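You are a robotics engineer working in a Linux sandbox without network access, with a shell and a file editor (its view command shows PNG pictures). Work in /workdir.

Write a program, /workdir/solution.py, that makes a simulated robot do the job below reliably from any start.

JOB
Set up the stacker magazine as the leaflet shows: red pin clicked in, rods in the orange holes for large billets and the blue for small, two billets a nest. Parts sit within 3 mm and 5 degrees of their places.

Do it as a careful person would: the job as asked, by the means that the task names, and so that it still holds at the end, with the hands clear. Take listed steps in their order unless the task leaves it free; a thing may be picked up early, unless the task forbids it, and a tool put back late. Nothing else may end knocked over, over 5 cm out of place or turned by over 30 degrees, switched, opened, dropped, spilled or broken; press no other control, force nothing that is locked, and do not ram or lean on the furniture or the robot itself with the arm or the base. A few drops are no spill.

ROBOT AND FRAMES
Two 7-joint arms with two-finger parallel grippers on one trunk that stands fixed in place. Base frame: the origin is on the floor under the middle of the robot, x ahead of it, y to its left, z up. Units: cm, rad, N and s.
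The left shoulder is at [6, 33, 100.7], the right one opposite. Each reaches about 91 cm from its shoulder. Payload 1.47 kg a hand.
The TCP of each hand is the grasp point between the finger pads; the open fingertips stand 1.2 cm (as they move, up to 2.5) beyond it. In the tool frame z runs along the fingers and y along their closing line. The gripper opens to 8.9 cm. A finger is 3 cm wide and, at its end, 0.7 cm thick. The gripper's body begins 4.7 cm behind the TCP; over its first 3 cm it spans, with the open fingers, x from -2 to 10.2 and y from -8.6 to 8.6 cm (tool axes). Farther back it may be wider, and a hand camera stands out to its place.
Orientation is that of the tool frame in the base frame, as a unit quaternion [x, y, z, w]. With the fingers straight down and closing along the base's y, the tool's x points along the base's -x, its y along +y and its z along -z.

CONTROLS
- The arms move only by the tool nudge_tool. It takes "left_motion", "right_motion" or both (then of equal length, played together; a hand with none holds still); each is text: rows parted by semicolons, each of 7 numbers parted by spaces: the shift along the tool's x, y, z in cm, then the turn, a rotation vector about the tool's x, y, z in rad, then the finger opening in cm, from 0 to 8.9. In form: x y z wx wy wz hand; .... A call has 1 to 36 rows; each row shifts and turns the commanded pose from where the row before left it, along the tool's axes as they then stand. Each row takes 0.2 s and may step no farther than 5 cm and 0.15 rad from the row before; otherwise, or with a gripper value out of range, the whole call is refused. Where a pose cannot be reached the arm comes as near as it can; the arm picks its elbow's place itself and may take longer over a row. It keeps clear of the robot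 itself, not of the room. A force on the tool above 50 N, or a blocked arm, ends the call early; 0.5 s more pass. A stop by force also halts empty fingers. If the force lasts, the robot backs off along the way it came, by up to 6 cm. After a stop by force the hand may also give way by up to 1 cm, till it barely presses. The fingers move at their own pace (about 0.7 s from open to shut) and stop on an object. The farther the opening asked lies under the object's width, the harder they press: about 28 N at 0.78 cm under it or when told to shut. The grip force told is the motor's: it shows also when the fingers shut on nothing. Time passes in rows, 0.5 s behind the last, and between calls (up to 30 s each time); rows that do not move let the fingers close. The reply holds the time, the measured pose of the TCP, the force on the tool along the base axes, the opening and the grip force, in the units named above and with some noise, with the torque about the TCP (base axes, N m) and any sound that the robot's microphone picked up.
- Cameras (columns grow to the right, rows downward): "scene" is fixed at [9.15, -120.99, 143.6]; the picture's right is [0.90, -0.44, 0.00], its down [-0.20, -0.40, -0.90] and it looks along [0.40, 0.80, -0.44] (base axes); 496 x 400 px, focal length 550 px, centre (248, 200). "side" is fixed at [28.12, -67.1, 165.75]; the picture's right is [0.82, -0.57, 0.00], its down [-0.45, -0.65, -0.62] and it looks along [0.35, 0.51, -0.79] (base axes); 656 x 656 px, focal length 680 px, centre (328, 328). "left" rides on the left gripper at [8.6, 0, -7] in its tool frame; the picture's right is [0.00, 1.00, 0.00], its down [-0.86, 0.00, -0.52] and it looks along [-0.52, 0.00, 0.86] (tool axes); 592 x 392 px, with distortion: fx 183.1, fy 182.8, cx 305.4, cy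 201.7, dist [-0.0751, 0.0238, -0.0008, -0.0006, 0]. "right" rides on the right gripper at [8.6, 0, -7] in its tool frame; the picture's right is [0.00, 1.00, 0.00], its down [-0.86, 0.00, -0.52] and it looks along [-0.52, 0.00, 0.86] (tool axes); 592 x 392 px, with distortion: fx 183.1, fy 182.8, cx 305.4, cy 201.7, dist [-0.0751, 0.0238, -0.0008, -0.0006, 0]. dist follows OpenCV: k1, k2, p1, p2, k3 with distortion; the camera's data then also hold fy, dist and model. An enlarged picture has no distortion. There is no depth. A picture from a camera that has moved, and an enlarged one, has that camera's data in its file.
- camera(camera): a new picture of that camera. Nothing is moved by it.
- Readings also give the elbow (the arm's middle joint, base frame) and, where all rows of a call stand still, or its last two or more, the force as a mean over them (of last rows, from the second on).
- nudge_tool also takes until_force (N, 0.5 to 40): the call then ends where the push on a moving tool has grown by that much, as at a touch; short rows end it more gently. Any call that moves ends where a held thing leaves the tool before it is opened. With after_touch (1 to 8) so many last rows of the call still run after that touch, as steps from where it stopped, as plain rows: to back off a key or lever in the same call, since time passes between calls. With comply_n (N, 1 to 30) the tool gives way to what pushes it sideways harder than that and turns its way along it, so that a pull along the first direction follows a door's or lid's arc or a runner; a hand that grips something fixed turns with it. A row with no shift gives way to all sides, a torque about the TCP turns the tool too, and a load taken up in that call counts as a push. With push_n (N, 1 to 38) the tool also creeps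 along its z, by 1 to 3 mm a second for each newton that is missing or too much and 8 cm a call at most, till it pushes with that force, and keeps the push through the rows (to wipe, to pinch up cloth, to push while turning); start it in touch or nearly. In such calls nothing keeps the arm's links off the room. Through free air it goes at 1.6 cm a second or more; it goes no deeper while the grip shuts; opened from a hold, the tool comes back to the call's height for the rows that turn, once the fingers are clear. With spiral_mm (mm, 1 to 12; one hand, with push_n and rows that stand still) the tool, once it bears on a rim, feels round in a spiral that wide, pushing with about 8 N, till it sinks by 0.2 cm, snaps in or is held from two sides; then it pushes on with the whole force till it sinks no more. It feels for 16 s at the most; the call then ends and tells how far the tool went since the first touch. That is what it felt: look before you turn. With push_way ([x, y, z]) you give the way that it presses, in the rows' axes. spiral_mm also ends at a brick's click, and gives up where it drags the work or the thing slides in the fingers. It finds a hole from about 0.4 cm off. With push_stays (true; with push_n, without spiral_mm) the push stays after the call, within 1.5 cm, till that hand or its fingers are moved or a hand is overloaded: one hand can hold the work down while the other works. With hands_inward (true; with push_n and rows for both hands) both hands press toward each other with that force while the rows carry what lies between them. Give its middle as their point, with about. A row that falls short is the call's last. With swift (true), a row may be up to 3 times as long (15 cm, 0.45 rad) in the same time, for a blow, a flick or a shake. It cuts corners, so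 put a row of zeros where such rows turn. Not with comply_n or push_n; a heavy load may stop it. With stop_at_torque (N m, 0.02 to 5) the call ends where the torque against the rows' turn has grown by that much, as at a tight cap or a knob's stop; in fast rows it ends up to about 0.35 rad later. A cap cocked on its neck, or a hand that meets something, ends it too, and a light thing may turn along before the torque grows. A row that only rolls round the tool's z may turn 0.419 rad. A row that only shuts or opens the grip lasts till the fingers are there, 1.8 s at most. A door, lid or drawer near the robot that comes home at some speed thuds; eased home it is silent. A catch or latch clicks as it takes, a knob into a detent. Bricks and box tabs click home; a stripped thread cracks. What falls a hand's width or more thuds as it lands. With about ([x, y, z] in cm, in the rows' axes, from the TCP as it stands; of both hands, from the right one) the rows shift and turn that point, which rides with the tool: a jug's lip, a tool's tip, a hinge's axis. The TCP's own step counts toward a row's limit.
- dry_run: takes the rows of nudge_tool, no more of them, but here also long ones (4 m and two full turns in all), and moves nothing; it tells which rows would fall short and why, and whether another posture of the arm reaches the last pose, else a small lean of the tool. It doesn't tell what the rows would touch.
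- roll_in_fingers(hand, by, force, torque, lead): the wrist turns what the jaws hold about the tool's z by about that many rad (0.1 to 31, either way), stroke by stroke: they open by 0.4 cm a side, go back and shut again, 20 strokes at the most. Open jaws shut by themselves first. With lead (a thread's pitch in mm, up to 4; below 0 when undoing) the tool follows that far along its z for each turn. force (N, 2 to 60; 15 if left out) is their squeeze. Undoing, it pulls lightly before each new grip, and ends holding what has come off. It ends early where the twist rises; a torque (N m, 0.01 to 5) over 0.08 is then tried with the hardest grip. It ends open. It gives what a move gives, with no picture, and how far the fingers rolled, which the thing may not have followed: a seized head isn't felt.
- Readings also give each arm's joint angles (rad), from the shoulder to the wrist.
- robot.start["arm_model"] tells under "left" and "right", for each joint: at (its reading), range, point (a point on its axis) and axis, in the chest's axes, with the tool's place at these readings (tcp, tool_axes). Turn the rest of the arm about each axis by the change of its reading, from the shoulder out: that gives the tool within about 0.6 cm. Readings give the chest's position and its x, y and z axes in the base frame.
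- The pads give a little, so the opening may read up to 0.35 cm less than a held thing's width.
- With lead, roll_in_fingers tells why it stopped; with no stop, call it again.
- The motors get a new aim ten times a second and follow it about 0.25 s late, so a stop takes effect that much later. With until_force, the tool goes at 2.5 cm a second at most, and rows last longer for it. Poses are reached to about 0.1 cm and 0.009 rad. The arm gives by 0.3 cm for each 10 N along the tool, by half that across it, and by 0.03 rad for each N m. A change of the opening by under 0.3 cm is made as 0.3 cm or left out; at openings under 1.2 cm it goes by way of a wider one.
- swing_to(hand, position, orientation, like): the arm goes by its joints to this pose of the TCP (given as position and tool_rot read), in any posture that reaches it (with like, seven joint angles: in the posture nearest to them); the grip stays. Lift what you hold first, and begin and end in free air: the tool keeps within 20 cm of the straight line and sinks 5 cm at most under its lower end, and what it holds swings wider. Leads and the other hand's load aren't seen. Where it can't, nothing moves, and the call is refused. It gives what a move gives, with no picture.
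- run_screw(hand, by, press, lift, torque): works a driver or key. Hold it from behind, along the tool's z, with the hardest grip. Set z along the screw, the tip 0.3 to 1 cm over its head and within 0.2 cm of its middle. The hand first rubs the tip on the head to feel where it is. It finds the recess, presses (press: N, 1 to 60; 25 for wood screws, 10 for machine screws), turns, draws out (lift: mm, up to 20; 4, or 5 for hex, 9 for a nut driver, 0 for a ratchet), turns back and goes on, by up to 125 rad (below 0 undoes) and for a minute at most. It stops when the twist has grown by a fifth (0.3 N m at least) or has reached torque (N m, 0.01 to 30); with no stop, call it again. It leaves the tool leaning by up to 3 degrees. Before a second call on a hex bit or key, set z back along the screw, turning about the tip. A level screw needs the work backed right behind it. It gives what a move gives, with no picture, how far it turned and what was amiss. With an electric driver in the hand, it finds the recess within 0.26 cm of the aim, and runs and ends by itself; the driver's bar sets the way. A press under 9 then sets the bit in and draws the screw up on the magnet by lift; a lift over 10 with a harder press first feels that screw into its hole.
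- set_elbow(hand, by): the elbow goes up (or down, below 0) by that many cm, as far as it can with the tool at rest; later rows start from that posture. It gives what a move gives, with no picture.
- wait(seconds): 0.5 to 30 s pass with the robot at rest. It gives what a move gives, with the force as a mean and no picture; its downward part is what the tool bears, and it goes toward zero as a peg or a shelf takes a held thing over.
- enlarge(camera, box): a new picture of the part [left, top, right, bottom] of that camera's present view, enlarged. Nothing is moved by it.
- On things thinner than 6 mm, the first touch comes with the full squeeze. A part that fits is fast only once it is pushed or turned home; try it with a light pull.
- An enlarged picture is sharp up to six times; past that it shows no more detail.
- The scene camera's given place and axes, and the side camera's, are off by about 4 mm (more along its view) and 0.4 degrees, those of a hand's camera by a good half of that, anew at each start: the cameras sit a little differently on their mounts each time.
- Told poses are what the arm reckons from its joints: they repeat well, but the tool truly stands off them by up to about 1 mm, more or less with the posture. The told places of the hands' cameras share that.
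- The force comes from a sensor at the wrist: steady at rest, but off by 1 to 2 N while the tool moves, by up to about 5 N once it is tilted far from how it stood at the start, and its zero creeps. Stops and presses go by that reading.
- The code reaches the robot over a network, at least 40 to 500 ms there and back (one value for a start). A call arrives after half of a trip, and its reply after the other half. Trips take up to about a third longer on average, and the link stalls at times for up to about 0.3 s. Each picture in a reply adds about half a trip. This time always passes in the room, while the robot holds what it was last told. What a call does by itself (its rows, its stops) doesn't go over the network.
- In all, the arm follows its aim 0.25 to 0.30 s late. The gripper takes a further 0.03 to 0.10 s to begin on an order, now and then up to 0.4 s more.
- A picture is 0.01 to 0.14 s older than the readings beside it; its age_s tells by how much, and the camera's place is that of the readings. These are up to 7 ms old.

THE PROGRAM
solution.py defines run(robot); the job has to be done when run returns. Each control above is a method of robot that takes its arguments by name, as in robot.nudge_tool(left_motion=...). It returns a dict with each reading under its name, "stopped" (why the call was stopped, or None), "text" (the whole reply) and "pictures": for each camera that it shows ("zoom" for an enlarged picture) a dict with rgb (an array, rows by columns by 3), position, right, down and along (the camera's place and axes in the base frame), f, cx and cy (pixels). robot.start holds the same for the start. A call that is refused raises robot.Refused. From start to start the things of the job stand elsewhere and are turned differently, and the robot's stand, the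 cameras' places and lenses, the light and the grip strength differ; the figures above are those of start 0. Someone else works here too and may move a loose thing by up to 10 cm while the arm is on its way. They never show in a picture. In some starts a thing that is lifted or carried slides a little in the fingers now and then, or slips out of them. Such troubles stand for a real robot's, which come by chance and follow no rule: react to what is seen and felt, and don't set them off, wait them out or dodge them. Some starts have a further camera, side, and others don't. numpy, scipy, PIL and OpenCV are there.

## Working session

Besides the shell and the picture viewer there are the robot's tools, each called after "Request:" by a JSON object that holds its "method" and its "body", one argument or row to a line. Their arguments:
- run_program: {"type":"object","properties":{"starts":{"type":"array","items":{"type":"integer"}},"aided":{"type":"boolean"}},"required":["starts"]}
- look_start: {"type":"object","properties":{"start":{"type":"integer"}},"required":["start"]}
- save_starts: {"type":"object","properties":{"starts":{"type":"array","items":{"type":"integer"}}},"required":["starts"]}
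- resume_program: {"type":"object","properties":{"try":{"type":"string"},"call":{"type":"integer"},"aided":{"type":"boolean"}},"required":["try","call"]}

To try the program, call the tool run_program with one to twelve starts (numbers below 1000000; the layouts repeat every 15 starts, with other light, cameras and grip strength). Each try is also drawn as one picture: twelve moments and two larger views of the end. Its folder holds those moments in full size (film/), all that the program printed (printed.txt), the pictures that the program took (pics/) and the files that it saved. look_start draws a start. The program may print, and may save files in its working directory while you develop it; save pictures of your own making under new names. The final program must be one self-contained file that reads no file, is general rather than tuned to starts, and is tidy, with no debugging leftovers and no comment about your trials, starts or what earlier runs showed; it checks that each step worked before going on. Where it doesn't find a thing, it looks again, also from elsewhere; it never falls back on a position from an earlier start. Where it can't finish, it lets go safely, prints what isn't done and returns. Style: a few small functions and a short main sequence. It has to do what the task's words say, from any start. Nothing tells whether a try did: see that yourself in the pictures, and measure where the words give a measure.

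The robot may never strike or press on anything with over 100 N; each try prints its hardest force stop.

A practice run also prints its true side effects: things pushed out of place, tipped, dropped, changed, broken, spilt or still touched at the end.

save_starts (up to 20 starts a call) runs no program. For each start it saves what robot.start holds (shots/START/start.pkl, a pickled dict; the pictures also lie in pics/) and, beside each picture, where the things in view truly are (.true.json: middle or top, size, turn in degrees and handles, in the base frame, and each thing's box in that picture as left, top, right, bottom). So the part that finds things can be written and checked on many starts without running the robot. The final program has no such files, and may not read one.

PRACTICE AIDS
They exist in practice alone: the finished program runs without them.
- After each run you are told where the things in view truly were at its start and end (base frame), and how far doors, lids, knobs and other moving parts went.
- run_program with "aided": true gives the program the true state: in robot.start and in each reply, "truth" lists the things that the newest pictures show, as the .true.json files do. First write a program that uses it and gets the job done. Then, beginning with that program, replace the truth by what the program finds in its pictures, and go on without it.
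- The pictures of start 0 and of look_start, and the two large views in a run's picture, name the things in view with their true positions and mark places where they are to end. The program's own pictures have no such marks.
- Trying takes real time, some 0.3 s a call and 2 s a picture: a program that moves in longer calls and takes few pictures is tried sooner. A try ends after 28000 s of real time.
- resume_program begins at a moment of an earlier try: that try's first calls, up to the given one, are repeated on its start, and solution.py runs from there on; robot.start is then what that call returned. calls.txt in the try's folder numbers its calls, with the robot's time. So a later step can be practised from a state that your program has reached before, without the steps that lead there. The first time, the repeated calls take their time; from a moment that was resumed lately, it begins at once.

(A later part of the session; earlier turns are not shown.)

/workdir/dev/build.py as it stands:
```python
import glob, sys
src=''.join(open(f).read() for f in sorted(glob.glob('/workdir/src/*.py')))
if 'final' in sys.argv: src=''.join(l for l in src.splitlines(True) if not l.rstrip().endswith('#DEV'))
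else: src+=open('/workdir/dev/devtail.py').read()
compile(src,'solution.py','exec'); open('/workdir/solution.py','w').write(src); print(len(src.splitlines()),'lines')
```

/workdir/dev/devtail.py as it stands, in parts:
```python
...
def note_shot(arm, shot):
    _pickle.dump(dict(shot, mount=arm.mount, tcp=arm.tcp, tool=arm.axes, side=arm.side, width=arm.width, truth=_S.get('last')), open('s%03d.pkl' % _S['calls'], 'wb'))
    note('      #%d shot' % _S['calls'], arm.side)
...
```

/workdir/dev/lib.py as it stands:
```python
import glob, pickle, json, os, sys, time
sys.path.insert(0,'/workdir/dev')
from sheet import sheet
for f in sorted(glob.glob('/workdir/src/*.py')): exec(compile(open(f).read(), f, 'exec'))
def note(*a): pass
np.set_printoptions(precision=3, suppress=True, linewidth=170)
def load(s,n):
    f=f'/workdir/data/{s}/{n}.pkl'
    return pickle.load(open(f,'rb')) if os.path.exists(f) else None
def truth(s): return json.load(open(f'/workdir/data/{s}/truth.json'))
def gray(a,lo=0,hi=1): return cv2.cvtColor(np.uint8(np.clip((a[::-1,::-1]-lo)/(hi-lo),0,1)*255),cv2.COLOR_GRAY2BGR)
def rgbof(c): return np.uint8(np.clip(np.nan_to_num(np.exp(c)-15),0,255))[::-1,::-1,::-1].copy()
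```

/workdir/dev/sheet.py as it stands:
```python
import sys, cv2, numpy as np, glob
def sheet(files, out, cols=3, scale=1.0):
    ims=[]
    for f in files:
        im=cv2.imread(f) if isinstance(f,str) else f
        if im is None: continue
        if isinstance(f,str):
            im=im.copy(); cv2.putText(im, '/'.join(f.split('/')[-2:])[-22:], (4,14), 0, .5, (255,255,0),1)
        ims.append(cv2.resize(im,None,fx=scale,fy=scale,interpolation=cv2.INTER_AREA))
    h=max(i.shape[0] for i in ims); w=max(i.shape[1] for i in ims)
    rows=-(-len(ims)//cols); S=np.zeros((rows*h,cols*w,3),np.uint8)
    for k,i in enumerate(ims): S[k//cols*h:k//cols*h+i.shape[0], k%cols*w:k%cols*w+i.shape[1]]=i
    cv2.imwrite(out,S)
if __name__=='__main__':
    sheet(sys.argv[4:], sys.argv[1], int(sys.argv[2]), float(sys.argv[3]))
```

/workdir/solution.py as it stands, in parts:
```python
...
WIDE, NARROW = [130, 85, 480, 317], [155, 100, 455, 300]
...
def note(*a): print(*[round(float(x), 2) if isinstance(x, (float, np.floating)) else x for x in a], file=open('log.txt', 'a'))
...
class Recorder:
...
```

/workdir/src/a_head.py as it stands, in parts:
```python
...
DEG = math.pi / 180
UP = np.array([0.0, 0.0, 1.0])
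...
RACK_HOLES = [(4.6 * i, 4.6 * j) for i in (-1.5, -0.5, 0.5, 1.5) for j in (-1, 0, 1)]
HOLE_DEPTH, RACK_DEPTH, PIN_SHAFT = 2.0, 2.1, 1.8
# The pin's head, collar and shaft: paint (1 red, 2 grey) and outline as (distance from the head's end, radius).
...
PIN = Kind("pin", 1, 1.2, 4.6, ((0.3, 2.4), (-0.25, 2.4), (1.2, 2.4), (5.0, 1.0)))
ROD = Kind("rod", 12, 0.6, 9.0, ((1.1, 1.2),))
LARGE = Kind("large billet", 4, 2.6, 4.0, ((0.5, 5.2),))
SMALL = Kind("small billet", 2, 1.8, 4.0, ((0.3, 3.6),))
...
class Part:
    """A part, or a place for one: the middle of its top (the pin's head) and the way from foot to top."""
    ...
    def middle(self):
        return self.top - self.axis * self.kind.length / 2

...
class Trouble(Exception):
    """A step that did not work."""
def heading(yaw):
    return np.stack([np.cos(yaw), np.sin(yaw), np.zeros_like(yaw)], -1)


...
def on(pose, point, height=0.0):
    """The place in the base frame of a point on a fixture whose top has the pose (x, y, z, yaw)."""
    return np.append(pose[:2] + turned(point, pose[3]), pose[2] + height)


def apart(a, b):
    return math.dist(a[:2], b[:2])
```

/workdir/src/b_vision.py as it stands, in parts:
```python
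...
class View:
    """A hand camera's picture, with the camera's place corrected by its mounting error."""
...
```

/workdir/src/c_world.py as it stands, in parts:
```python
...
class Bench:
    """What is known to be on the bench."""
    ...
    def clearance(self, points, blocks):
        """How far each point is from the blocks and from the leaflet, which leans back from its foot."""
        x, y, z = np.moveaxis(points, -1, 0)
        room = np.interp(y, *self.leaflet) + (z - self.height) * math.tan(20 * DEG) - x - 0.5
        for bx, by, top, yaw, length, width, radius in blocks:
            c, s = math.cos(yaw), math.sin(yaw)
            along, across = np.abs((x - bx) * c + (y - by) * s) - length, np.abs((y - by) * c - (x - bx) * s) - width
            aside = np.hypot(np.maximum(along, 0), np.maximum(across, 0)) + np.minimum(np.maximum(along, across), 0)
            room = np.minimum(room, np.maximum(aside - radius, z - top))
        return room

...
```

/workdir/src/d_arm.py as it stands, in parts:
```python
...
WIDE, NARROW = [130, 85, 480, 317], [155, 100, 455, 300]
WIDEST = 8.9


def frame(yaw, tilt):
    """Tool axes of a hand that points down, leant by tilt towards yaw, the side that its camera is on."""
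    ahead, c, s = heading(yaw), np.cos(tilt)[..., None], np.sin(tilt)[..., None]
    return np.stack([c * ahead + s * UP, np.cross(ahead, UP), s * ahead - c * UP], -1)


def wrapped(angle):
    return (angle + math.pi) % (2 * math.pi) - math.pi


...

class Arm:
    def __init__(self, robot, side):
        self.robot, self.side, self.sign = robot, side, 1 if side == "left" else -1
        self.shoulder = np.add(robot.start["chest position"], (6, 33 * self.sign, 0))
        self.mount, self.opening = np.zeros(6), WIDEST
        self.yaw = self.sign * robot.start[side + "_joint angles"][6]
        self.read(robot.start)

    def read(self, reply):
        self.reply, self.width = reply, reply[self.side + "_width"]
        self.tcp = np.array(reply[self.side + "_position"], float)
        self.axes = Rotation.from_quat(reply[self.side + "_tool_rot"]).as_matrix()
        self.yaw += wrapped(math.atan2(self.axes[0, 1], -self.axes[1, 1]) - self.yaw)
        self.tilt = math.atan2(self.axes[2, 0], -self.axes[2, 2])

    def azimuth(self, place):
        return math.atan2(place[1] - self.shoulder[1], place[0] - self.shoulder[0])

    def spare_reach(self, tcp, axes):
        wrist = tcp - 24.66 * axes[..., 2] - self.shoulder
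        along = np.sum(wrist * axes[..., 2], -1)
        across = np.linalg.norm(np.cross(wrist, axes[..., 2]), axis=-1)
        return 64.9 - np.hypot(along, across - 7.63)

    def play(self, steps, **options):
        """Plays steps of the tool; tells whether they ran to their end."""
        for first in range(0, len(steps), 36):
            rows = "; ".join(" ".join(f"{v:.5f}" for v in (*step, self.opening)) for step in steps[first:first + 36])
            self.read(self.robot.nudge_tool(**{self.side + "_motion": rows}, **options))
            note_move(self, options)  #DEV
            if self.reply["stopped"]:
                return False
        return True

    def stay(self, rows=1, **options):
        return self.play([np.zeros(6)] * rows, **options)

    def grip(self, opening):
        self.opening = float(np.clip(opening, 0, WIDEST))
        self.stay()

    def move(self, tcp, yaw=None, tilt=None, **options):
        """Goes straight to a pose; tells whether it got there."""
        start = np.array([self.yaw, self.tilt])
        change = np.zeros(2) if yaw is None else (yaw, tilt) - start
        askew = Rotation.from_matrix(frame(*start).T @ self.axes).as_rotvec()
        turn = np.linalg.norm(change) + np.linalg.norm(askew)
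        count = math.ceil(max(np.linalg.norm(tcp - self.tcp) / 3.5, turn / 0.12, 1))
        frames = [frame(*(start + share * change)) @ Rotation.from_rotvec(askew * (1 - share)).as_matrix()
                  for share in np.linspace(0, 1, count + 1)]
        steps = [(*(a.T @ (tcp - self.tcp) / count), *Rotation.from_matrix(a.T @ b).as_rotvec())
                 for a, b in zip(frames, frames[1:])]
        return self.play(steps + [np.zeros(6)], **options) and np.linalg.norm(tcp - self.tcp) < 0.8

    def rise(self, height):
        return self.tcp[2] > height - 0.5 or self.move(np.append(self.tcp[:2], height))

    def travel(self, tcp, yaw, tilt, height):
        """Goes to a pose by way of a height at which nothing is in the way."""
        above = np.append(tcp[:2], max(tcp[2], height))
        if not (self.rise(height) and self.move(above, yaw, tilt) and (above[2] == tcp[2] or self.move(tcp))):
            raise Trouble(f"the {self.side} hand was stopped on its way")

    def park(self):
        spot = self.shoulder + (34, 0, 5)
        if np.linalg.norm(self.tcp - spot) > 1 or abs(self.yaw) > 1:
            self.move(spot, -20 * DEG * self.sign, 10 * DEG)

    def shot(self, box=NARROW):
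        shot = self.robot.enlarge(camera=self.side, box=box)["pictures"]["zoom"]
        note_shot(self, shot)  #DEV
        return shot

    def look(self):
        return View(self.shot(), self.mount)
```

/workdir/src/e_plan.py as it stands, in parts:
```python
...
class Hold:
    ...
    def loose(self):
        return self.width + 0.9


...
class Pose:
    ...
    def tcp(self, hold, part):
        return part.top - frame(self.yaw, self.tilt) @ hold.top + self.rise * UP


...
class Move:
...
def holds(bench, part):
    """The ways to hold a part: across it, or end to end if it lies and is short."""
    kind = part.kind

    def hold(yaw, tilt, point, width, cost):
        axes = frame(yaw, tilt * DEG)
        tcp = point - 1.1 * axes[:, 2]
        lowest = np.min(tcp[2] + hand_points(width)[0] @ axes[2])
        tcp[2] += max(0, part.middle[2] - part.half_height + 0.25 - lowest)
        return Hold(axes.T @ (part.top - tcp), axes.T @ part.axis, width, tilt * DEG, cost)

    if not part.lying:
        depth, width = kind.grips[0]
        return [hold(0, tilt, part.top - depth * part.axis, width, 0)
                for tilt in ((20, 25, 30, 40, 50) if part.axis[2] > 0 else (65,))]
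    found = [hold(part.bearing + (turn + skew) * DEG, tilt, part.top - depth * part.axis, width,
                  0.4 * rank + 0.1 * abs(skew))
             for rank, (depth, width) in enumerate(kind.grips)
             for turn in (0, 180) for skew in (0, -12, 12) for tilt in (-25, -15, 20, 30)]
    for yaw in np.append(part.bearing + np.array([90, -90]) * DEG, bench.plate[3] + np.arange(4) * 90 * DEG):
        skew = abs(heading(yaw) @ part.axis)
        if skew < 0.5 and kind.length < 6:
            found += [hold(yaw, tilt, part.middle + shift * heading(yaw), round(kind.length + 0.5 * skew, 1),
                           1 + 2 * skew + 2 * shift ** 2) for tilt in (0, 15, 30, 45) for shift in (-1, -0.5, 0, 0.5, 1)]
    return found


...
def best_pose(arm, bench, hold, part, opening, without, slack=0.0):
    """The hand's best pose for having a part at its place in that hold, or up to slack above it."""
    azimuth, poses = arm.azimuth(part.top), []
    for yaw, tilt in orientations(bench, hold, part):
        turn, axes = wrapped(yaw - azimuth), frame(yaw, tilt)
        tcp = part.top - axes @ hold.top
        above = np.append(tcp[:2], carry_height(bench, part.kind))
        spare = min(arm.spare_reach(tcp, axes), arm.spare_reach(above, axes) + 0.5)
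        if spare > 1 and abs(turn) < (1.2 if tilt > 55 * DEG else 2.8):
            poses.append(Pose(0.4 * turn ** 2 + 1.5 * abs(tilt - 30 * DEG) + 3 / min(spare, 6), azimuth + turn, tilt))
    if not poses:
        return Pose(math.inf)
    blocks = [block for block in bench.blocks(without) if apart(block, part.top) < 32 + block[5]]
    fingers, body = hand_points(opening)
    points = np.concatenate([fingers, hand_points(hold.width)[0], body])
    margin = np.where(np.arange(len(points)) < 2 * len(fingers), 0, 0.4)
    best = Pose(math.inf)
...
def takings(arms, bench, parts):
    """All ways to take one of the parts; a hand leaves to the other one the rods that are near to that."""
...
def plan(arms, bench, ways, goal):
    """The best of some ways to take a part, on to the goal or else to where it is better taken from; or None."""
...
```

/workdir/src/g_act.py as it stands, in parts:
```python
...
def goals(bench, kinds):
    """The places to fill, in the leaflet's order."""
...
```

Request:
{"method": "resume_program", "body": {
  "try": "007_start30",
  "call": 75
}}

```text
start 30: the program ran to its end; ended at 208 s after 39 calls; force stops 0; side effects: none; picture: runs/012_start30/film.png
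truly, at the start (base frame, cm): guide rod middle [63.1, 28.6, 78.9], turned -90.0 degrees; guide rod middle [63.1, 24.0, 78.9], turned -90.0 degrees; guide rod middle [63.1, 19.4, 78.9], turned -90.0 degrees; guide rod middle [67.7, 28.6, 78.9], turned -90.0 degrees; guide rod middle [67.7, 24.0, 78.9], turned -90.0 degrees; guide rod middle [67.7, 19.4, 78.9], turned -90.0 degrees; guide rod middle [72.3, 28.6, 78.9], turned -90.0 degrees; guide rod middle [72.3, 24.0, 78.9], turned -90.0 degrees; guide rod middle [72.3, 19.4, 78.9], turned -90.0 degrees; guide rod middle [76.9, 28.6, 78.9], turned -90.0 degrees; guide rod middle [76.9, 24.0, 78.9], turned -90.0 degrees; guide rod middle [76.9, 19.4, 78.9], turned -90.0 degrees; large billet middle [67.5, -35.6, 76.0], turned -75.0 degrees; small billet middle [64.2, -55.1, 76.0], turned -129.0 degrees; large billet middle [84.5, -39.7, 76.0], turned -73.0 degrees; large billet middle [54.8, -40.1, 76.0], turned 82.0 degrees
truly, at the end (base frame, cm): guide rod middle [63.1, 28.6, 78.9], turned -90.0 degrees; guide rod middle [63.1, 24.0, 78.9], turned -90.0 degrees; guide rod middle [63.1, 19.4, 78.9], turned -90.0 degrees; guide rod middle [67.7, 28.6, 78.9], turned -90.0 degrees; guide rod middle [67.7, 24.0, 78.9], turned -90.0 degrees; guide rod middle [67.7, 19.4, 78.9], turned -90.0 degrees; guide rod middle [72.3, 28.6, 78.9], turned -90.0 degrees; guide rod middle [72.3, 24.0, 78.9], turned -90.0 degrees; guide rod middle [72.3, 19.4, 78.9], turned -90.0 degrees; guide rod middle [76.9, 28.6, 78.9], turned -90.0 degrees; guide rod middle [76.9, 24.0, 78.9], turned -90.0 degrees; guide rod middle [76.9, 19.4, 78.9], turned -90.0 degrees; large billet middle [67.5, -35.6, 76.0], turned -75.0 degrees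; small billet middle [64.2, -55.1, 76.0], turned -129.0 degrees; large billet middle [84.5, -39.7, 76.0], turned -73.0 degrees; large billet middle [54.8, -40.1, 76.0], turned 82.0 degrees
```

```bash
cd /workdir; grep -v "^      #" runs/012_start30/log.txt | cut -c1-300; grep "reach\|blocked\|heard" runs/012_start30/log.txt | cut -c1-300; python dev/sheet.py tmp/a.png 3 1 runs/012_start30/pics/*.png
```

```text
start right [64.41 -3.78 81.33] y29.6 t76.1 F [-0.2 -0.7  2. ] w 2.41 None
step -0.12 right [64.42 -3.79 81.33] y29.7 t76.1 F [-2.9 -0.6  3.7] w 2.41 None
step -0.12 right [64.4  -3.79 81.33] y29.7 t76.1 F [-2.  -0.9  4.7] w 2.41 None
step -0.12 right [64.39 -3.81 81.32] y29.8 t76.4 F [-1.8 -0.2  6.6] w 2.41 None
step -0.12 right [64.38 -3.81 81.31] y29.8 t76.5 F [-2.2 -0.5  7.8] w 2.41 None
step -0.12 right [64.38 -3.82 81.3 ] y29.8 t76.7 F [-2.7 -0.8  8.9] w 2.41 None
step -0.12 right [64.36 -3.81 81.28] y29.8 t76.7 F [-1.6 -1.1  9.6] w 2.41 None
step -0.12 right [64.32 -3.84 81.23] y29.8 t76.8 F [-0.6 -0.1 10.2] w 2.41 None
step -0.12 right [64.3  -3.85 81.18] y29.9 t77.2 F [-1.  -0.2 11.9] w 2.41 None
step -0.12 right [64.32 -3.84 81.21] y29.9 t77.2 F [-2.6 -0.1 12.9] w 2.41 None
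step -0.12 right [64.3  -3.84 81.14] y29.8 t77.3 F [-2.  -0.6 14.8] w 2.41 None
step -0.12 right [64.3  -3.84 81.11] y29.8 t77.3 F [-2.1 -0.6 15.5] w 2.41 None
step -0.12 right [64.26 -3.87 81.02] y29.9 t77.5 F [-1.2  0.4 15.9] w 2.41 None
step -0.12 right [64.22 -3.89 80.7 ] y29.8 t77.3 F [-1.5 -0.3 13.3] w 2.41 snap
step -0.12 right [64.22 -3.9  80.7 ] y29.7 t77.3 F [-1.6 -0.2 13.9] w 2.41 None
step -0.12 right [64.2  -3.91 80.68] y29.8 t77.6 F [-2.8 -0.8 16.5] w 2.41 None
step -0.12 right [64.13 -3.93 80.62] y29.8 t77.8 F [-1.6 -0.3 16.8] w 2.41 None
step -0.12 right [64.13 -3.93 80.62] y29.8 t77.8 F [-3.7 -1.2 19.2] w 2.41 None
step -0.12 right [64.1  -3.94 80.6 ] y29.9 t78.1 F [-1.6 -0.4 19.8] w 2.41 None
step -0.12 right [64.09 -3.94 80.6 ] y29.9 t78.1 F [-1.9 -0.4 21.2] w 2.41 None
gripped right [64.04 -4.   80.45] y29.4 t76.4 F [-0.9  0.5  1.9] w 2.37 None
step 0.12 right [64.04 -4.   80.47] y29.5 t76.1 F [-0.3  0.4 -1.1] w 2.37 None
step 0.12 right [64.07 -4.01 80.48] y29.5 t75.9 F [-0.4  0.1 -5.9] w 2.37 None
step 0.12 right [64.07 -4.01 80.65] y29.5 t75.8 F [-1.2 -0.2 -9.1] w 2.37 None
step 0.12 right [64.07 -4.   80.72] y29.5 t75.8 F [-1.4 -0.1 -9.1] w 2.37 None
step 0.12 right [64.17 -4.   81.45] y29.4 t77.0 F [-1.4 -0.3  4.1] w 2.37 None
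step 0.12 right [64.13 -4.01 81.44] y29.5 t76.9 F [0.8 0.5 3.8] w 2.37 None
step 0.12 right [64.13 -4.   81.44] y29.5 t76.8 F [ 1.4 -0.6  3.8] w 2.37 None
step 0.12 right [64.14 -4.   81.43] y29.5 t76.5 F [ 0.5 -0.1  1.8] w 2.37 None
step 0.12 right [64.15 -4.   81.44] y29.5 t76.4 F [ 0.2  0.1 -1.4] w 2.37 None
step 0.12 right [64.16 -3.98 81.78] y29.6 t76.3 F [-1.6 -0.3  2.5] w 2.37 pop
      #13 t175 r [64.22 -3.89 80.7 ] y30 t77 w2.41/1.5 F [-2. -0. 13.]   heard: snap hardest press of base, trunk or arm so far: 39 N stops so far: 2 ('heard', 'snap')
      #35 t203 r [64.16 -3.98 81.78] y30 t76 w2.37/1.5 F [-2. -0.  2.]   heard: pop hardest press of base, trunk or arm so far: 39 N stops so far: 2 ('heard', 'pop')
```

View /workdir/tmp/a.png

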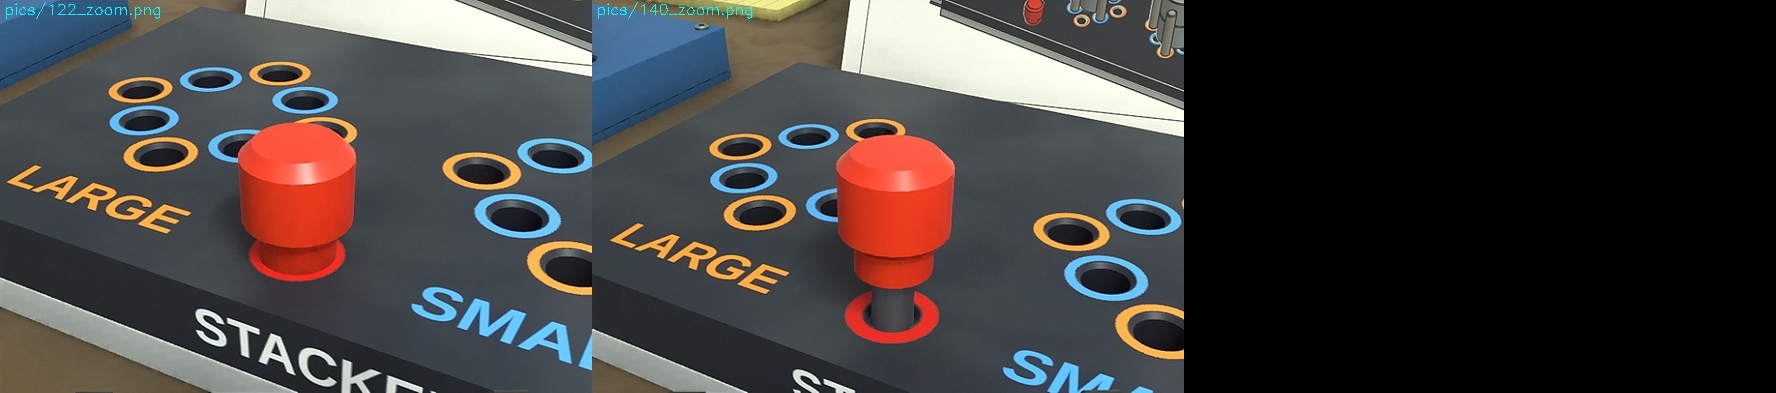

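```bash
cd /workdir
python - <<'E'
import re
def sub(f,a,b,n=1):
    s=open(f).read(); assert s.count(a)>=1,(f,a); open(f,'w').write(s.replace(a,b) if n==0 else s.replace(a,b,n))
f='src/d_arm.py'
s=open(f).read(); i=s.index('class Arm:')
s=s[:i]+'''class Arm:
    def __init__(self, robot, side):
        self.robot, self.side, self.sign = robot, side, 1 if side == "left" else -1
        self.shoulder = np.add(robot.start["chest position"], (6, 33 * self.sign, 0))
        self.mount, self.opening, self.heard = np.zeros(6), WIDEST, ""
        self.yaw = self.sign * robot.start[side + "_joint angles"][6]
        self.work_at(-22.0 if side == "left" else 0.0)
        self.read(robot.start)

    def work_at(self, middle):
        """Sets the y of the bench's middle. A wall with a door handle bounds the left wrist and elbow."""
        self.home = np.array([50, middle + 38 * self.sign, self.shoulder[2] + 5])
        self.limit = middle + WALL - 20 if self.side == "left" else math.inf

    def read(self, reply):
        self.stopped, self.heard = reply.get("stopped"), self.heard + (reply.get("heard") or "")
        self.tcp, self.force, self.elbow, self.joints = (np.array(reply[f"{self.side}_{name}"], float) for name in
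                                                         ("position", "contact_force", "elbow", "joint angles"))
        self.width, self.axes = reply[self.side + "_width"], Rotation.from_quat(reply[self.side + "_tool_rot"]).as_matrix()
        self.yaw += wrapped(math.atan2(self.axes[0, 1], -self.axes[1, 1]) - self.yaw)
        self.tilt = math.atan2(self.axes[2, 0], -self.axes[2, 2])
        self.reply = reply  #DEV

    def azimuth(self, place):
        return math.atan2(place[1] - self.shoulder[1], place[0] - self.shoulder[0])

    def spare_reach(self, tcp, axes):
        """How much farther the arm could stretch in that pose; 0 where the wrist is too near the wall."""
        wrist = tcp - WRIST * axes[:, 2]
        along, across, aside = (wrist - self.shoulder) @ axes[:, ::-1]
        return (64.9 - math.hypot(along, math.hypot(across, aside) - 7.63)) * (wrist[1] < self.limit)

    def play(self, steps, **options):
        """Plays steps of the tool; tells whether they ran to their end."""
        for first in range(0, len(steps), 36):
            rows = "; ".join(" ".join(f"{v:.5f}" for v in (*step, self.opening)) for step in steps[first:first + 36])
            self.read(self.robot.nudge_tool(**{self.side + "_motion": rows}, **options))
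            note_move(self, options)  #DEV
            if self.stopped:
                return False
        return True

    def stay(self, rows=1, **options):
        return self.play([np.zeros(6)] * rows, **options)

    def grip(self, opening):
        self.opening = float(np.clip(opening, 0, WIDEST))
        self.stay()

    def move(self, tcp, yaw=None, tilt=None, **options):
        """Goes straight to a pose; tells whether it got there."""
        start = np.array([self.yaw, self.tilt])
        change = np.zeros(2) if yaw is None else (yaw, tilt) - start
        askew = Rotation.from_matrix(frame(*start).T @ self.axes).as_rotvec()
        turn = np.linalg.norm(change) + np.linalg.norm(askew)
        count = math.ceil(max(np.linalg.norm(tcp - self.tcp) / 3.5, turn / 0.12, 1))
        frames = [frame(*(start + share * change)) @ Rotation.from_rotvec(askew * (1 - share)).as_matrix()
                  for share in np.linspace(0, 1, count + 1)]
        steps = [(*(a.T @ (tcp - self.tcp) / count), *Rotation.from_matrix(a.T @ b).as_rotvec())
                 for a, b in zip(frames, frames[1:])]
        return self.play(steps + [np.zeros(6)], **options) and np.linalg.norm(tcp - self.tcp) < 0.8

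    def rise(self, height):
        return self.tcp[2] > height - 0.5 or self.move(np.append(self.tcp[:2], height))

    def tuck(self):
        """Raises the elbow if it has swung towards the wall, or far to either side."""
        aside = (self.elbow - self.shoulder) @ heading(self.azimuth(self.tcp - WRIST * self.axes[:, 2]) + 90 * DEG)
        if abs(aside) > 11 or aside > 2 and self.elbow[1] > self.limit - 5:
            self.read(self.robot.set_elbow(hand=self.side, by=30))
            note_move(self, dict(tuck=round(aside)))  #DEV

    def cross(self, tcp, yaw, tilt):
        """A straight move, in stages that are too short for the elbow to swing out to the wall."""
        share = 0
        while share < 1:
            way = np.append(tcp - self.tcp, (yaw - self.yaw, tilt - self.tilt))
            rows = max(np.linalg.norm(way[:3]) / 3.5, np.linalg.norm(way[3:]) / 0.12, 1)
            share = min(np.clip((self.limit + 8 - self.elbow[1]) / 1.5, 3.5, 16) / rows, 1)
            if not self.move(self.tcp + share * way[:3], *((self.yaw, self.tilt) + share * way[3:])):
                return False
            self.tuck()
        return True

    def swing(self, tilt):
        """Tilts the hand past the line of the forearm. This goes by the joints, so that the wrist can't flip."""
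        like = [*self.joints[:4].tolist(), 0.0, 0.6 if tilt < LEVEL else -1.0, 0.0]
        self.read(self.robot.swing_to(hand=self.side, position=self.tcp.tolist(), like=like,
                                      orientation=Rotation.from_matrix(frame(self.yaw, tilt)).as_quat().tolist()))
        note_move(self, dict(swing=1))  #DEV
        return not self.stopped

    def travel(self, tcp, yaw, tilt, height):
        """Goes to a pose by way of a height at which nothing is in the way."""
        above, usual = np.append(tcp[:2], max(tcp[2], height)), 30 * DEG
        done = self.rise(height)
        if self.tilt > LEVEL and (tilt < LEVEL or apart(tcp, self.tcp) > 8):
            done = done and self.swing(usual)
        if self.tilt < LEVEL < tilt:
            done = done and self.cross(above, yaw, usual) and self.swing(tilt)
        if not (done and self.cross(above, yaw, tilt) and (above[2] == tcp[2] or self.move(tcp))):
            raise Trouble(f"the {self.side} hand was stopped on its way")

    def park(self):
        if np.linalg.norm(self.tcp - self.home) > 1 or abs(self.yaw) > 1:
            self.travel(self.home, 0.0, 10 * DEG, self.tcp[2])

    def shot(self, box=NARROW):
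        shot = self.robot.enlarge(camera=self.side, box=box)["pictures"]["zoom"]
        note_shot(self, shot)  #DEV
        return shot

    def look(self, box=NARROW):
        return View(self.shot(box), self.mount)


'''
s=s.replace("WIDEST = 8.9\n","WIDEST, WRIST, LEVEL = 8.9, 24.66, 55 * DEG\n")
open(f,'w').write(s)
sub('src/a_head.py','HOLE_DEPTH, RACK_DEPTH, PIN_SHAFT = 2.0, 2.1, 1.8','HOLE_DEPTH, RACK_DEPTH, PIN_SHAFT, WALL = 2.0, 2.1, 1.8, 67.0')
sub('src/c_world.py','''- x - 0.5
''','''- x - 0.5
        room = np.minimum(room, self.plate[1] + WALL - 1 - y)
''')
sub('src/c_world.py','"""How far each point is from the blocks and from the leaflet, which leans back from its foot."""','"""How far each point is from the blocks, the wall and the leaflet, which leans back from its foot."""')
sub('src/e_plan.py','1 + 2 * skew + 2 * shift ** 2','3 + 2 * skew + 2 * shift ** 2')
sub('src/e_plan.py','tilt > 55 * DEG','tilt > LEVEL')
E
cat > dev/t6.py <<'E'
from lib import *
def note_move(*a): pass
W=pickle.load(open('tmp/worlds.pkl','rb'))
class Rb: start=pickle.load(open('shots/0/start.pkl','rb'))
arms=[Arm(Rb,'left'),Arm(Rb,'right')]
def desc(m): return '%s t%.0f y%.0f c%.1f>t%.0f y%.0f c%.1f%s'%(m.arm.side[0],m.taking.tilt/DEG,m.taking.yaw/DEG,m.taking.cost,m.putting.tilt/DEG,m.putting.yaw/DEG,m.putting.cost,' r%.1f'%m.putting.rise if m.putting.rise else '')
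pinonly='pin' in sys.argv
for s in map(int,[a for a in sys.argv[1:] if a!='pin']):
    w=W[s]; b=Bench(w['plate']); b.rack=w['rack']; b.leaflet=w['leaflet']
    for a in arms: a.work_at(b.plate[1])
    b.loose=[Part(PIN,*w['pin'])]+[Part(ROD,on(b.rack,h,6.9),UP) for h in RACK_HOLES]+[Part(LARGE if 'large' in n else SMALL,q,UP) for n,q in w['billets']]
    t0=time.time(); out=[]; worst=0
    for g in list(goals(b,[LARGE,SMALL,LARGE]))[:1 if pinonly else 99]:
        for i in range(3):
            t1=time.time(); m=plan(arms,b,takings(arms,b,[p for p in b.loose if p.kind is g.kind]),g); worst=max(worst,time.time()-t1)
            if m is None: out.append('FAIL '+g.kind.name); break
            b.loose.remove(m.part); out.append(g.kind.name[0]+':'+desc(m)+('' if m.place is g else ' STAGE w%.1f %s %.0f'%(m.hold.width,m.place.top[:2].round(),m.place.bearing/DEG)))
            if m.place is g: b.placed.append(g); break
            b.loose.append(m.place)
    print(s,'rack %.0f'%b.rack[1],'%.0fs worst %.0f'%(time.time()-t0,worst),' | '.join(out if len(sys.argv)<4 else [o for o in out if o[0] in 'pF' or 'STAGE' in o]+[''.join(o[2] for o in out)]))
E
python dev/t6.py pin $(seq 15 29)
```

```text
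15 rack 24 3s worst 2 p:l t30 y51 c1.6>t30 y-12 c1.4 STAGE w2.4 [59. -8.] 0 | p:r t-15 y0 c2.6>t75 y30 c2.5 | lr
16 rack 24 3s worst 3 p:l t20 y45 c3.5>t20 y-180 c4.4 STAGE w1.0 [59.  4.] 0 | p:l t-15 y0 c2.8>t75 y-30 c2.5 | ll
17 rack 29 4s worst 3 p:l t30 y0 c1.5>t30 y-108 c2.2 STAGE w4.8 [59.  8.] 0 | p:l t-15 y0 c2.6>t75 y-30 c2.5 | ll
18 rack 24 1s worst 1 p:l t-15 y-105 c4.0>t75 y-30 c2.5 | l
19 rack 24 1s worst 1 p:r t-25 y183 c5.0>t65 y53 c2.4 | r
20 rack 29 5s worst 5 p:l t-15 y147 c13.4>t-15 y-147 c4.2 STAGE w1.0 [58.  4.] 45 | p:l t-15 y45 c3.2>t75 y-30 c2.5 | ll
21 rack 29 2s worst 2 p:l t15 y57 c2.3>t15 y-90 c2.2 STAGE w4.6 [59.  5.] 0 | p:l t-15 y-0 c2.7>t75 y-30 c2.5 | ll
22 rack 44 2s worst 2 p:r t30 y0 c4.3>t30 y96 c1.8 STAGE w4.7 [59. 23.] 0 | p:l t-15 y0 c2.5>t75 y-30 c2.5 | rl
23 rack 14 2s worst 2 p:r t30 y0 c2.5>t30 y114 c2.3 STAGE w4.8 [ 59. -10.] 0 | p:r t-15 y0 c2.6>t75 y15 c2.5 | rr
24 rack 24 2s worst 2 p:l t0 y36 c3.1>t0 y90 c4.1 STAGE w4.6 [59. -9.] 0 | p:r t-15 y0 c2.6>t75 y30 c2.5 | lr
25 rack 24 0s worst 0 FAIL pin | I
26 rack 24 3s worst 3 p:l t-15 y-12 c5.2>t-15 y-180 c5.4 STAGE w2.4 [59.  6.] 0 | p:l t-15 y-0 c2.7>t75 y-30 c2.5 | ll
27 rack 34 4s worst 3 p:l t20 y42 c1.7>t20 y0 c1.7 STAGE w2.4 [59. 10.] 0 | p:l t-15 y0 c2.6>t75 y-22 c2.5 | ll
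28 rack 19 3s worst 3 p:l t15 y51 c2.1>t15 y90 c3.4 STAGE w4.6 [59.  4.] 0 | p:l t-15 y0 c2.8>t75 y-45 c2.5 | ll
29 rack 29 3s worst 3 p:l t30 y-0 c2.0>t30 y108 c3.4 STAGE w4.8 [59. 12.] 0 | p:l t-15 y0 c2.6>t75 y-23 c2.5 | ll
```

```bash
cd /workdir; python dev/build.py; cat >> solution.py <<'E'

def run(robot):
    robot = Recorder(robot)
    L, R = Arm(robot, "left"), Arm(robot, "right")
    L.yaw = wrapped(L.yaw); R.yaw = wrapped(R.yaw)
    robot.camera(camera='side')
    R.move(np.array([62,-20,118.]), 80*DEG, 30*DEG); R.swing(110*DEG); note(R.joints, R.reply['t'])
    robot.camera(camera='right'); R.shot([200,90,420,290])
    R.swing(30*DEG); note(R.joints, R.reply['t'])
    R.move(np.array([40,-5,135.]), 80*DEG, 50*DEG); R.swing(95*DEG); R.shot(WIDE)
    note(L.joints, L.elbow, L.tcp)
E
```

```text
997 lines
```

Request:
{"method": "resume_program", "body": {
  "try": "007_start30",
  "call": 26
}}

```text
start 30: the program crashed; ended at 69 s after 3 calls; force stops 0; side effects: none; picture: runs/013_start30/film.png
truly, at the start (base frame, cm): guide rod middle [63.1, 28.6, 78.9], turned -90.0 degrees; guide rod middle [63.1, 24.0, 78.9], turned -90.0 degrees; guide rod middle [63.1, 19.4, 78.9], turned -90.0 degrees; guide rod middle [67.7, 28.6, 78.9], turned -90.0 degrees; guide rod middle [67.7, 24.0, 78.9], turned -90.0 degrees; guide rod middle [67.7, 19.4, 78.9], turned -90.0 degrees; guide rod middle [72.3, 28.6, 78.9], turned -90.0 degrees; guide rod middle [72.3, 24.0, 78.9], turned -90.0 degrees; guide rod middle [72.3, 19.4, 78.9], turned -90.0 degrees; guide rod middle [76.9, 28.6, 78.9], turned -90.0 degrees; guide rod middle [76.9, 24.0, 78.9], turned -90.0 degrees; guide rod middle [76.9, 19.4, 78.9], turned -90.0 degrees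; large billet middle [67.5, -35.6, 76.0], turned -75.0 degrees; small billet middle [64.2, -55.1, 76.0], turned -129.0 degrees; large billet middle [84.5, -39.7, 76.0], turned -73.0 degrees; large billet middle [54.8, -40.1, 76.0], turned 82.0 degrees
truly, at the end (base frame, cm): guide rod middle [63.1, 28.6, 78.9], turned -90.0 degrees; guide rod middle [63.1, 24.0, 78.9], turned -90.0 degrees; guide rod middle [63.1, 19.4, 78.9], turned -90.0 degrees; guide rod middle [67.7, 28.6, 78.9], turned -90.0 degrees; guide rod middle [67.7, 24.0, 78.9], turned -90.0 degrees; guide rod middle [67.7, 19.4, 78.9], turned -90.0 degrees; guide rod middle [72.3, 28.6, 78.9], turned -90.0 degrees; guide rod middle [72.3, 24.0, 78.9], turned -90.0 degrees; guide rod middle [72.3, 19.4, 78.9], turned -90.0 degrees; guide rod middle [76.9, 28.6, 78.9], turned -90.0 degrees; guide rod middle [76.9, 24.0, 78.9], turned -90.0 degrees; guide rod middle [76.9, 19.4, 78.9], turned -90.0 degrees; large billet middle [67.5, -35.6, 76.0], turned -75.0 degrees; small billet middle [64.2, -55.1, 76.0], turned -129.0 degrees; large billet middle [84.5, -39.7, 76.0], turned -73.0 degrees; large billet middle [54.8, -40.1, 76.0], turned 82.0 degrees
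Traceback (most recent call last):
  File "solution.py", line 1004, in run
    R.move(np.array([62,-20,118.]), 80*DEG, 30*DEG); R.swing(110*DEG); note(R.joints, R.reply['t'])
                                                     ~~~~~~~^^^^^^^^^
  File "solution.py", line 476, in swing
    self.read(self.robot.swing_to(hand=self.side, position=self.tcp.tolist(), like=like,
              ~~~~~~~~~~~~~~~~~~~^^^^^^^^^^^^^^^^^^^^^^^^^^^^^^^^^^^^^^^^^^^^^^^^^^^^^^^
  File "solution.py", line 994, in call
    r = getattr(self._r, name)(**kw)
Refused: it found no way there; nothing moved
```

```bash
cd /workdir; cat runs/013_start30/log.txt | cut -c1-250; python dev/sheet.py tmp/a.png 2 1.3 runs/013_start30/pics/*.png
```

```text
      #2 t69 r [ 61.95 -19.89 118.06] y80 t30 w8.88/8.9 F [-1.  0.  1.]   stops so far: 1
```

View /workdir/tmp/a.png

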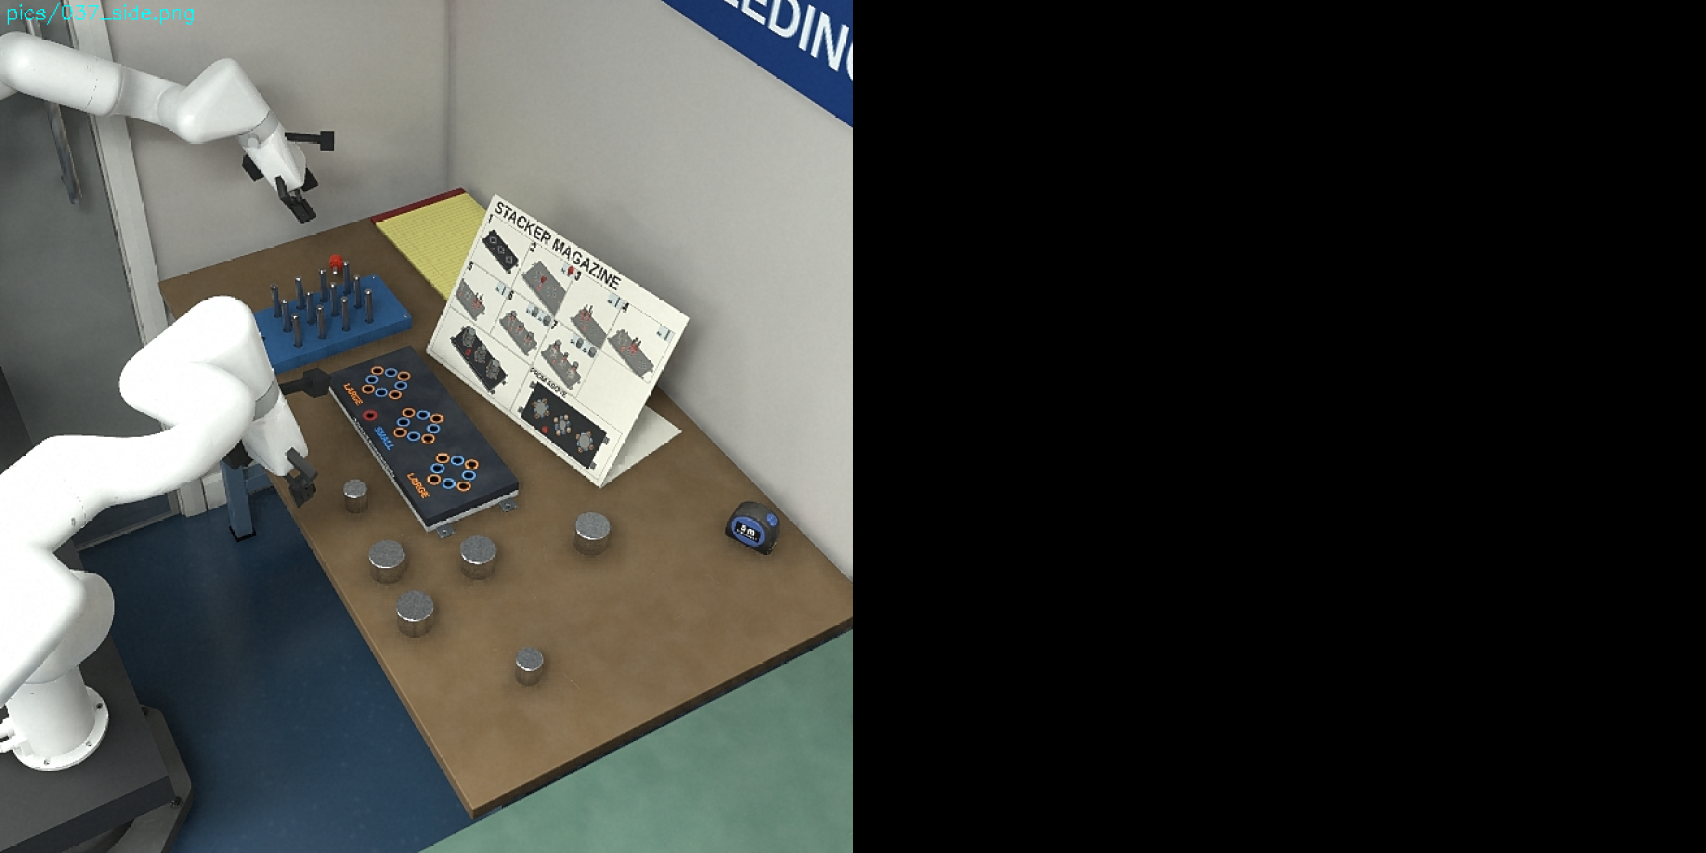

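```bash
cd /workdir; cat > dev/t9.py <<'E'
from lib import *
def note_move(*a): pass
W=pickle.load(open('tmp/worlds.pkl','rb'))
class Rb: start=pickle.load(open('shots/0/start.pkl','rb'))
arms=[Arm(Rb,'left'),Arm(Rb,'right')]
for s in range(15,30):
    w=W[s]; b=Bench(w['plate']); b.rack=w['rack']; b.leaflet=w['leaflet']
    for a in arms: a.work_at(b.plate[1])
    pin=Part(PIN,*w['pin'])
    b.loose=[pin]+[Part(ROD,on(b.rack,h,6.9),UP) for h in RACK_HOLES]+[Part(LARGE if 'large' in n else SMALL,q,UP) for n,q in w['billets']]
    arms[0].limit+=7
    ms=sorted(takings(arms,b,[pin]),key=lambda m:m.cost)
    print(s,'plate %.1f'%b.plate[1],'mid',pin.middle[:2].round(1),'rel y %.1f'%(pin.middle[1]-b.plate[1]),'bearing %.0f'%(pin.bearing/DEG),len(ms))
    print('    ',' | '.join('%s w%.1f y%.0f t%.0f c%.1f W%.0f'%(m.arm.side[0],m.hold.width,m.taking.yaw/DEG,m.taking.tilt/DEG,m.cost,(m.taking.tcp(m.hold,pin)-WRIST*frame(m.taking.yaw,m.taking.tilt)[:,2])[1]-b.plate[1]) for m in ms[:6]))
E
python dev/t9.py
```

```text
15 plate -8.5 mid [78.9 38.1] rel y 46.5 bearing 63 37
     l w2.4 y51 t30 c2.8 W38 | l w2.4 y63 t20 c3.1 W40 | l w2.4 y51 t30 c3.2 W39 | l w2.4 y51 t20 c3.4 W41 | l w2.4 y63 t20 c3.7 W41 | l w2.4 y51 t20 c3.9 W42
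16 plate -8.4 mid [77.2 35. ] rel y 43.5 bearing -135 5
     l w1.0 y45 t20 c4.7 W39 | l w4.6 y-45 t30 c7.8 W53 | l w4.6 y-45 t15 c8.2 W49 | l w4.6 y-45 t15 c11.3 W49 | l w4.6 y-45 t30 c12.4 W53
17 plate -3.5 mid [61.5  0. ] rel y 3.5 bearing 108 61
     l w4.8 y0 t30 c5.6 W4 | r w4.8 y0 t30 c5.6 W4 | l w4.8 y0 t30 c5.8 W4 | r w4.8 y0 t30 c5.8 W4 | l w4.8 y0 t15 c5.9 W4 | r w4.8 y0 t15 c5.9 W4
18 plate -8.5 mid [57.9  1. ] rel y 9.5 bearing -105 269
     r w2.4 y75 t30 c1.6 W-5 | r w2.4 y75 t20 c1.8 W-1 | l w2.4 y-105 t30 c2.0 W20 | r w2.4 y75 t30 c2.0 W-5 | l w2.4 y-105 t20 c2.2 W16 | r w2.4 y75 t20 c2.2 W-1
19 plate -8.5 mid [50.5 13.1] rel y 21.6 bearing -177 284
     l w2.4 y3 t30 c1.4 W21 | r w2.4 y3 t30 c1.6 W21 | l w2.4 y3 t20 c1.7 W21 | l w2.4 y3 t30 c1.8 W21 | r w2.4 y3 t20 c1.8 W21 | r w2.4 y3 t30 c2.0 W21
20 plate -3.5 mid [83.2 38.6] rel y 42.0 bearing -21 4
     l w1.0 y-33 t30 c4.5 W50 | l w1.0 y-33 t20 c6.0 W48 | l w1.0 y147 t-25 c8.3 W49 | l w1.0 y147 t-15 c15.8 W47
21 plate -3.6 mid [73.4 41.9] rel y 45.5 bearing 147 53
     l w2.4 y-33 t30 c1.5 W54 | l w2.4 y-33 t20 c1.8 W51 | l w2.4 y-33 t30 c1.9 W54 | l w2.4 y-33 t20 c2.2 W52 | l w2.4 y-33 t30 c2.3 W53 | l w2.4 y-33 t20 c2.6 W51
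22 plate 11.4 mid [62.9 17.3] rel y 5.9 bearing -96 8
     l w4.7 y0 t0 c8.0 W6 | l w4.7 y0 t15 c8.5 W6 | l w4.7 y0 t30 c9.3 W6 | r w4.7 y0 t30 c9.5 W6 | l w4.7 y0 t0 c10.2 W6 | r w4.7 y0 t15 c10.5 W6
23 plate -18.6 mid [54.5 11.9] rel y 30.5 bearing -114 14
     l w4.8 y0 t30 c8.1 W30 | r w4.8 y0 t30 c8.3 W30 | l w4.8 y0 t45 c8.6 W30 | r w4.8 y0 t45 c8.7 W30 | l w4.8 y0 t15 c9.9 W30 | r w4.8 y0 t15 c10.0 W30
24 plate -8.7 mid [70.2 35.9] rel y 44.6 bearing -54 27
     l w1.0 y-54 t20 c3.2 W54 | l w1.0 y-42 t20 c4.2 W53 | l w2.4 y-54 t20 c4.6 W51 | l w2.4 y-42 t20 c5.1 W50 | l w2.4 y-42 t30 c5.2 W52 | l w1.0 y126 t-15 c5.6 W52
25 plate -8.6 mid [77.6 35. ] rel y 43.5 bearing -48 9
     l w1.0 y-48 t20 c3.1 W52 | l w1.0 y-36 t30 c3.9 W53 | l w1.0 y-36 t20 c4.2 W51 | l w1.0 y-60 t20 c4.7 W53 | l w1.0 y132 t-15 c5.9 W51 | l w1.0 y132 t-25 c6.1 W54
26 plate -8.5 mid [64.8 11. ] rel y 19.5 bearing 168 6
     l w2.4 y-24 t-15 c5.6 W17 | l w2.4 y-12 t-15 c5.6 W19 | l w2.4 y-24 t-15 c7.0 W17 | r w2.4 y156 t-15 c9.4 W23 | l w2.4 y-12 t30 c10.9 W23 | r w2.4 y-12 t30 c11.2 W23
27 plate 1.5 mid [64.5 46.4] rel y 44.9 bearing 42 67
     l w2.4 y42 t20 c1.7 W40 | l w2.4 y42 t20 c2.1 W41 | l w2.4 y42 t-15 c3.1 W51 | l w2.4 y30 t20 c3.2 W42 | l w2.4 y30 t20 c3.3 W42 | l w2.4 y42 t-15 c3.7 W51
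28 plate -13.6 mid [74.5 32.9] rel y 46.5 bearing -39 52
     l w2.4 y-39 t30 c1.5 W53 | l w2.4 y-39 t20 c1.8 W51 | l w2.4 y-39 t30 c1.9 W53 | l w2.4 y-39 t20 c2.2 W50 | l w2.4 y-39 t30 c2.3 W54 | l w2.4 y-39 t20 c2.6 W51
29 plate -3.5 mid [54.4 33.7] rel y 37.2 bearing -108 7
     l w4.8 y-0 t30 c7.6 W37 | l w4.8 y-0 t45 c8.0 W37 | l w4.8 y-0 t15 c8.7 W37 | l w4.8 y-0 t15 c9.4 W37 | l w4.8 y-0 t30 c10.1 W37 | l w4.8 y-0 t45 c10.9 W37
```

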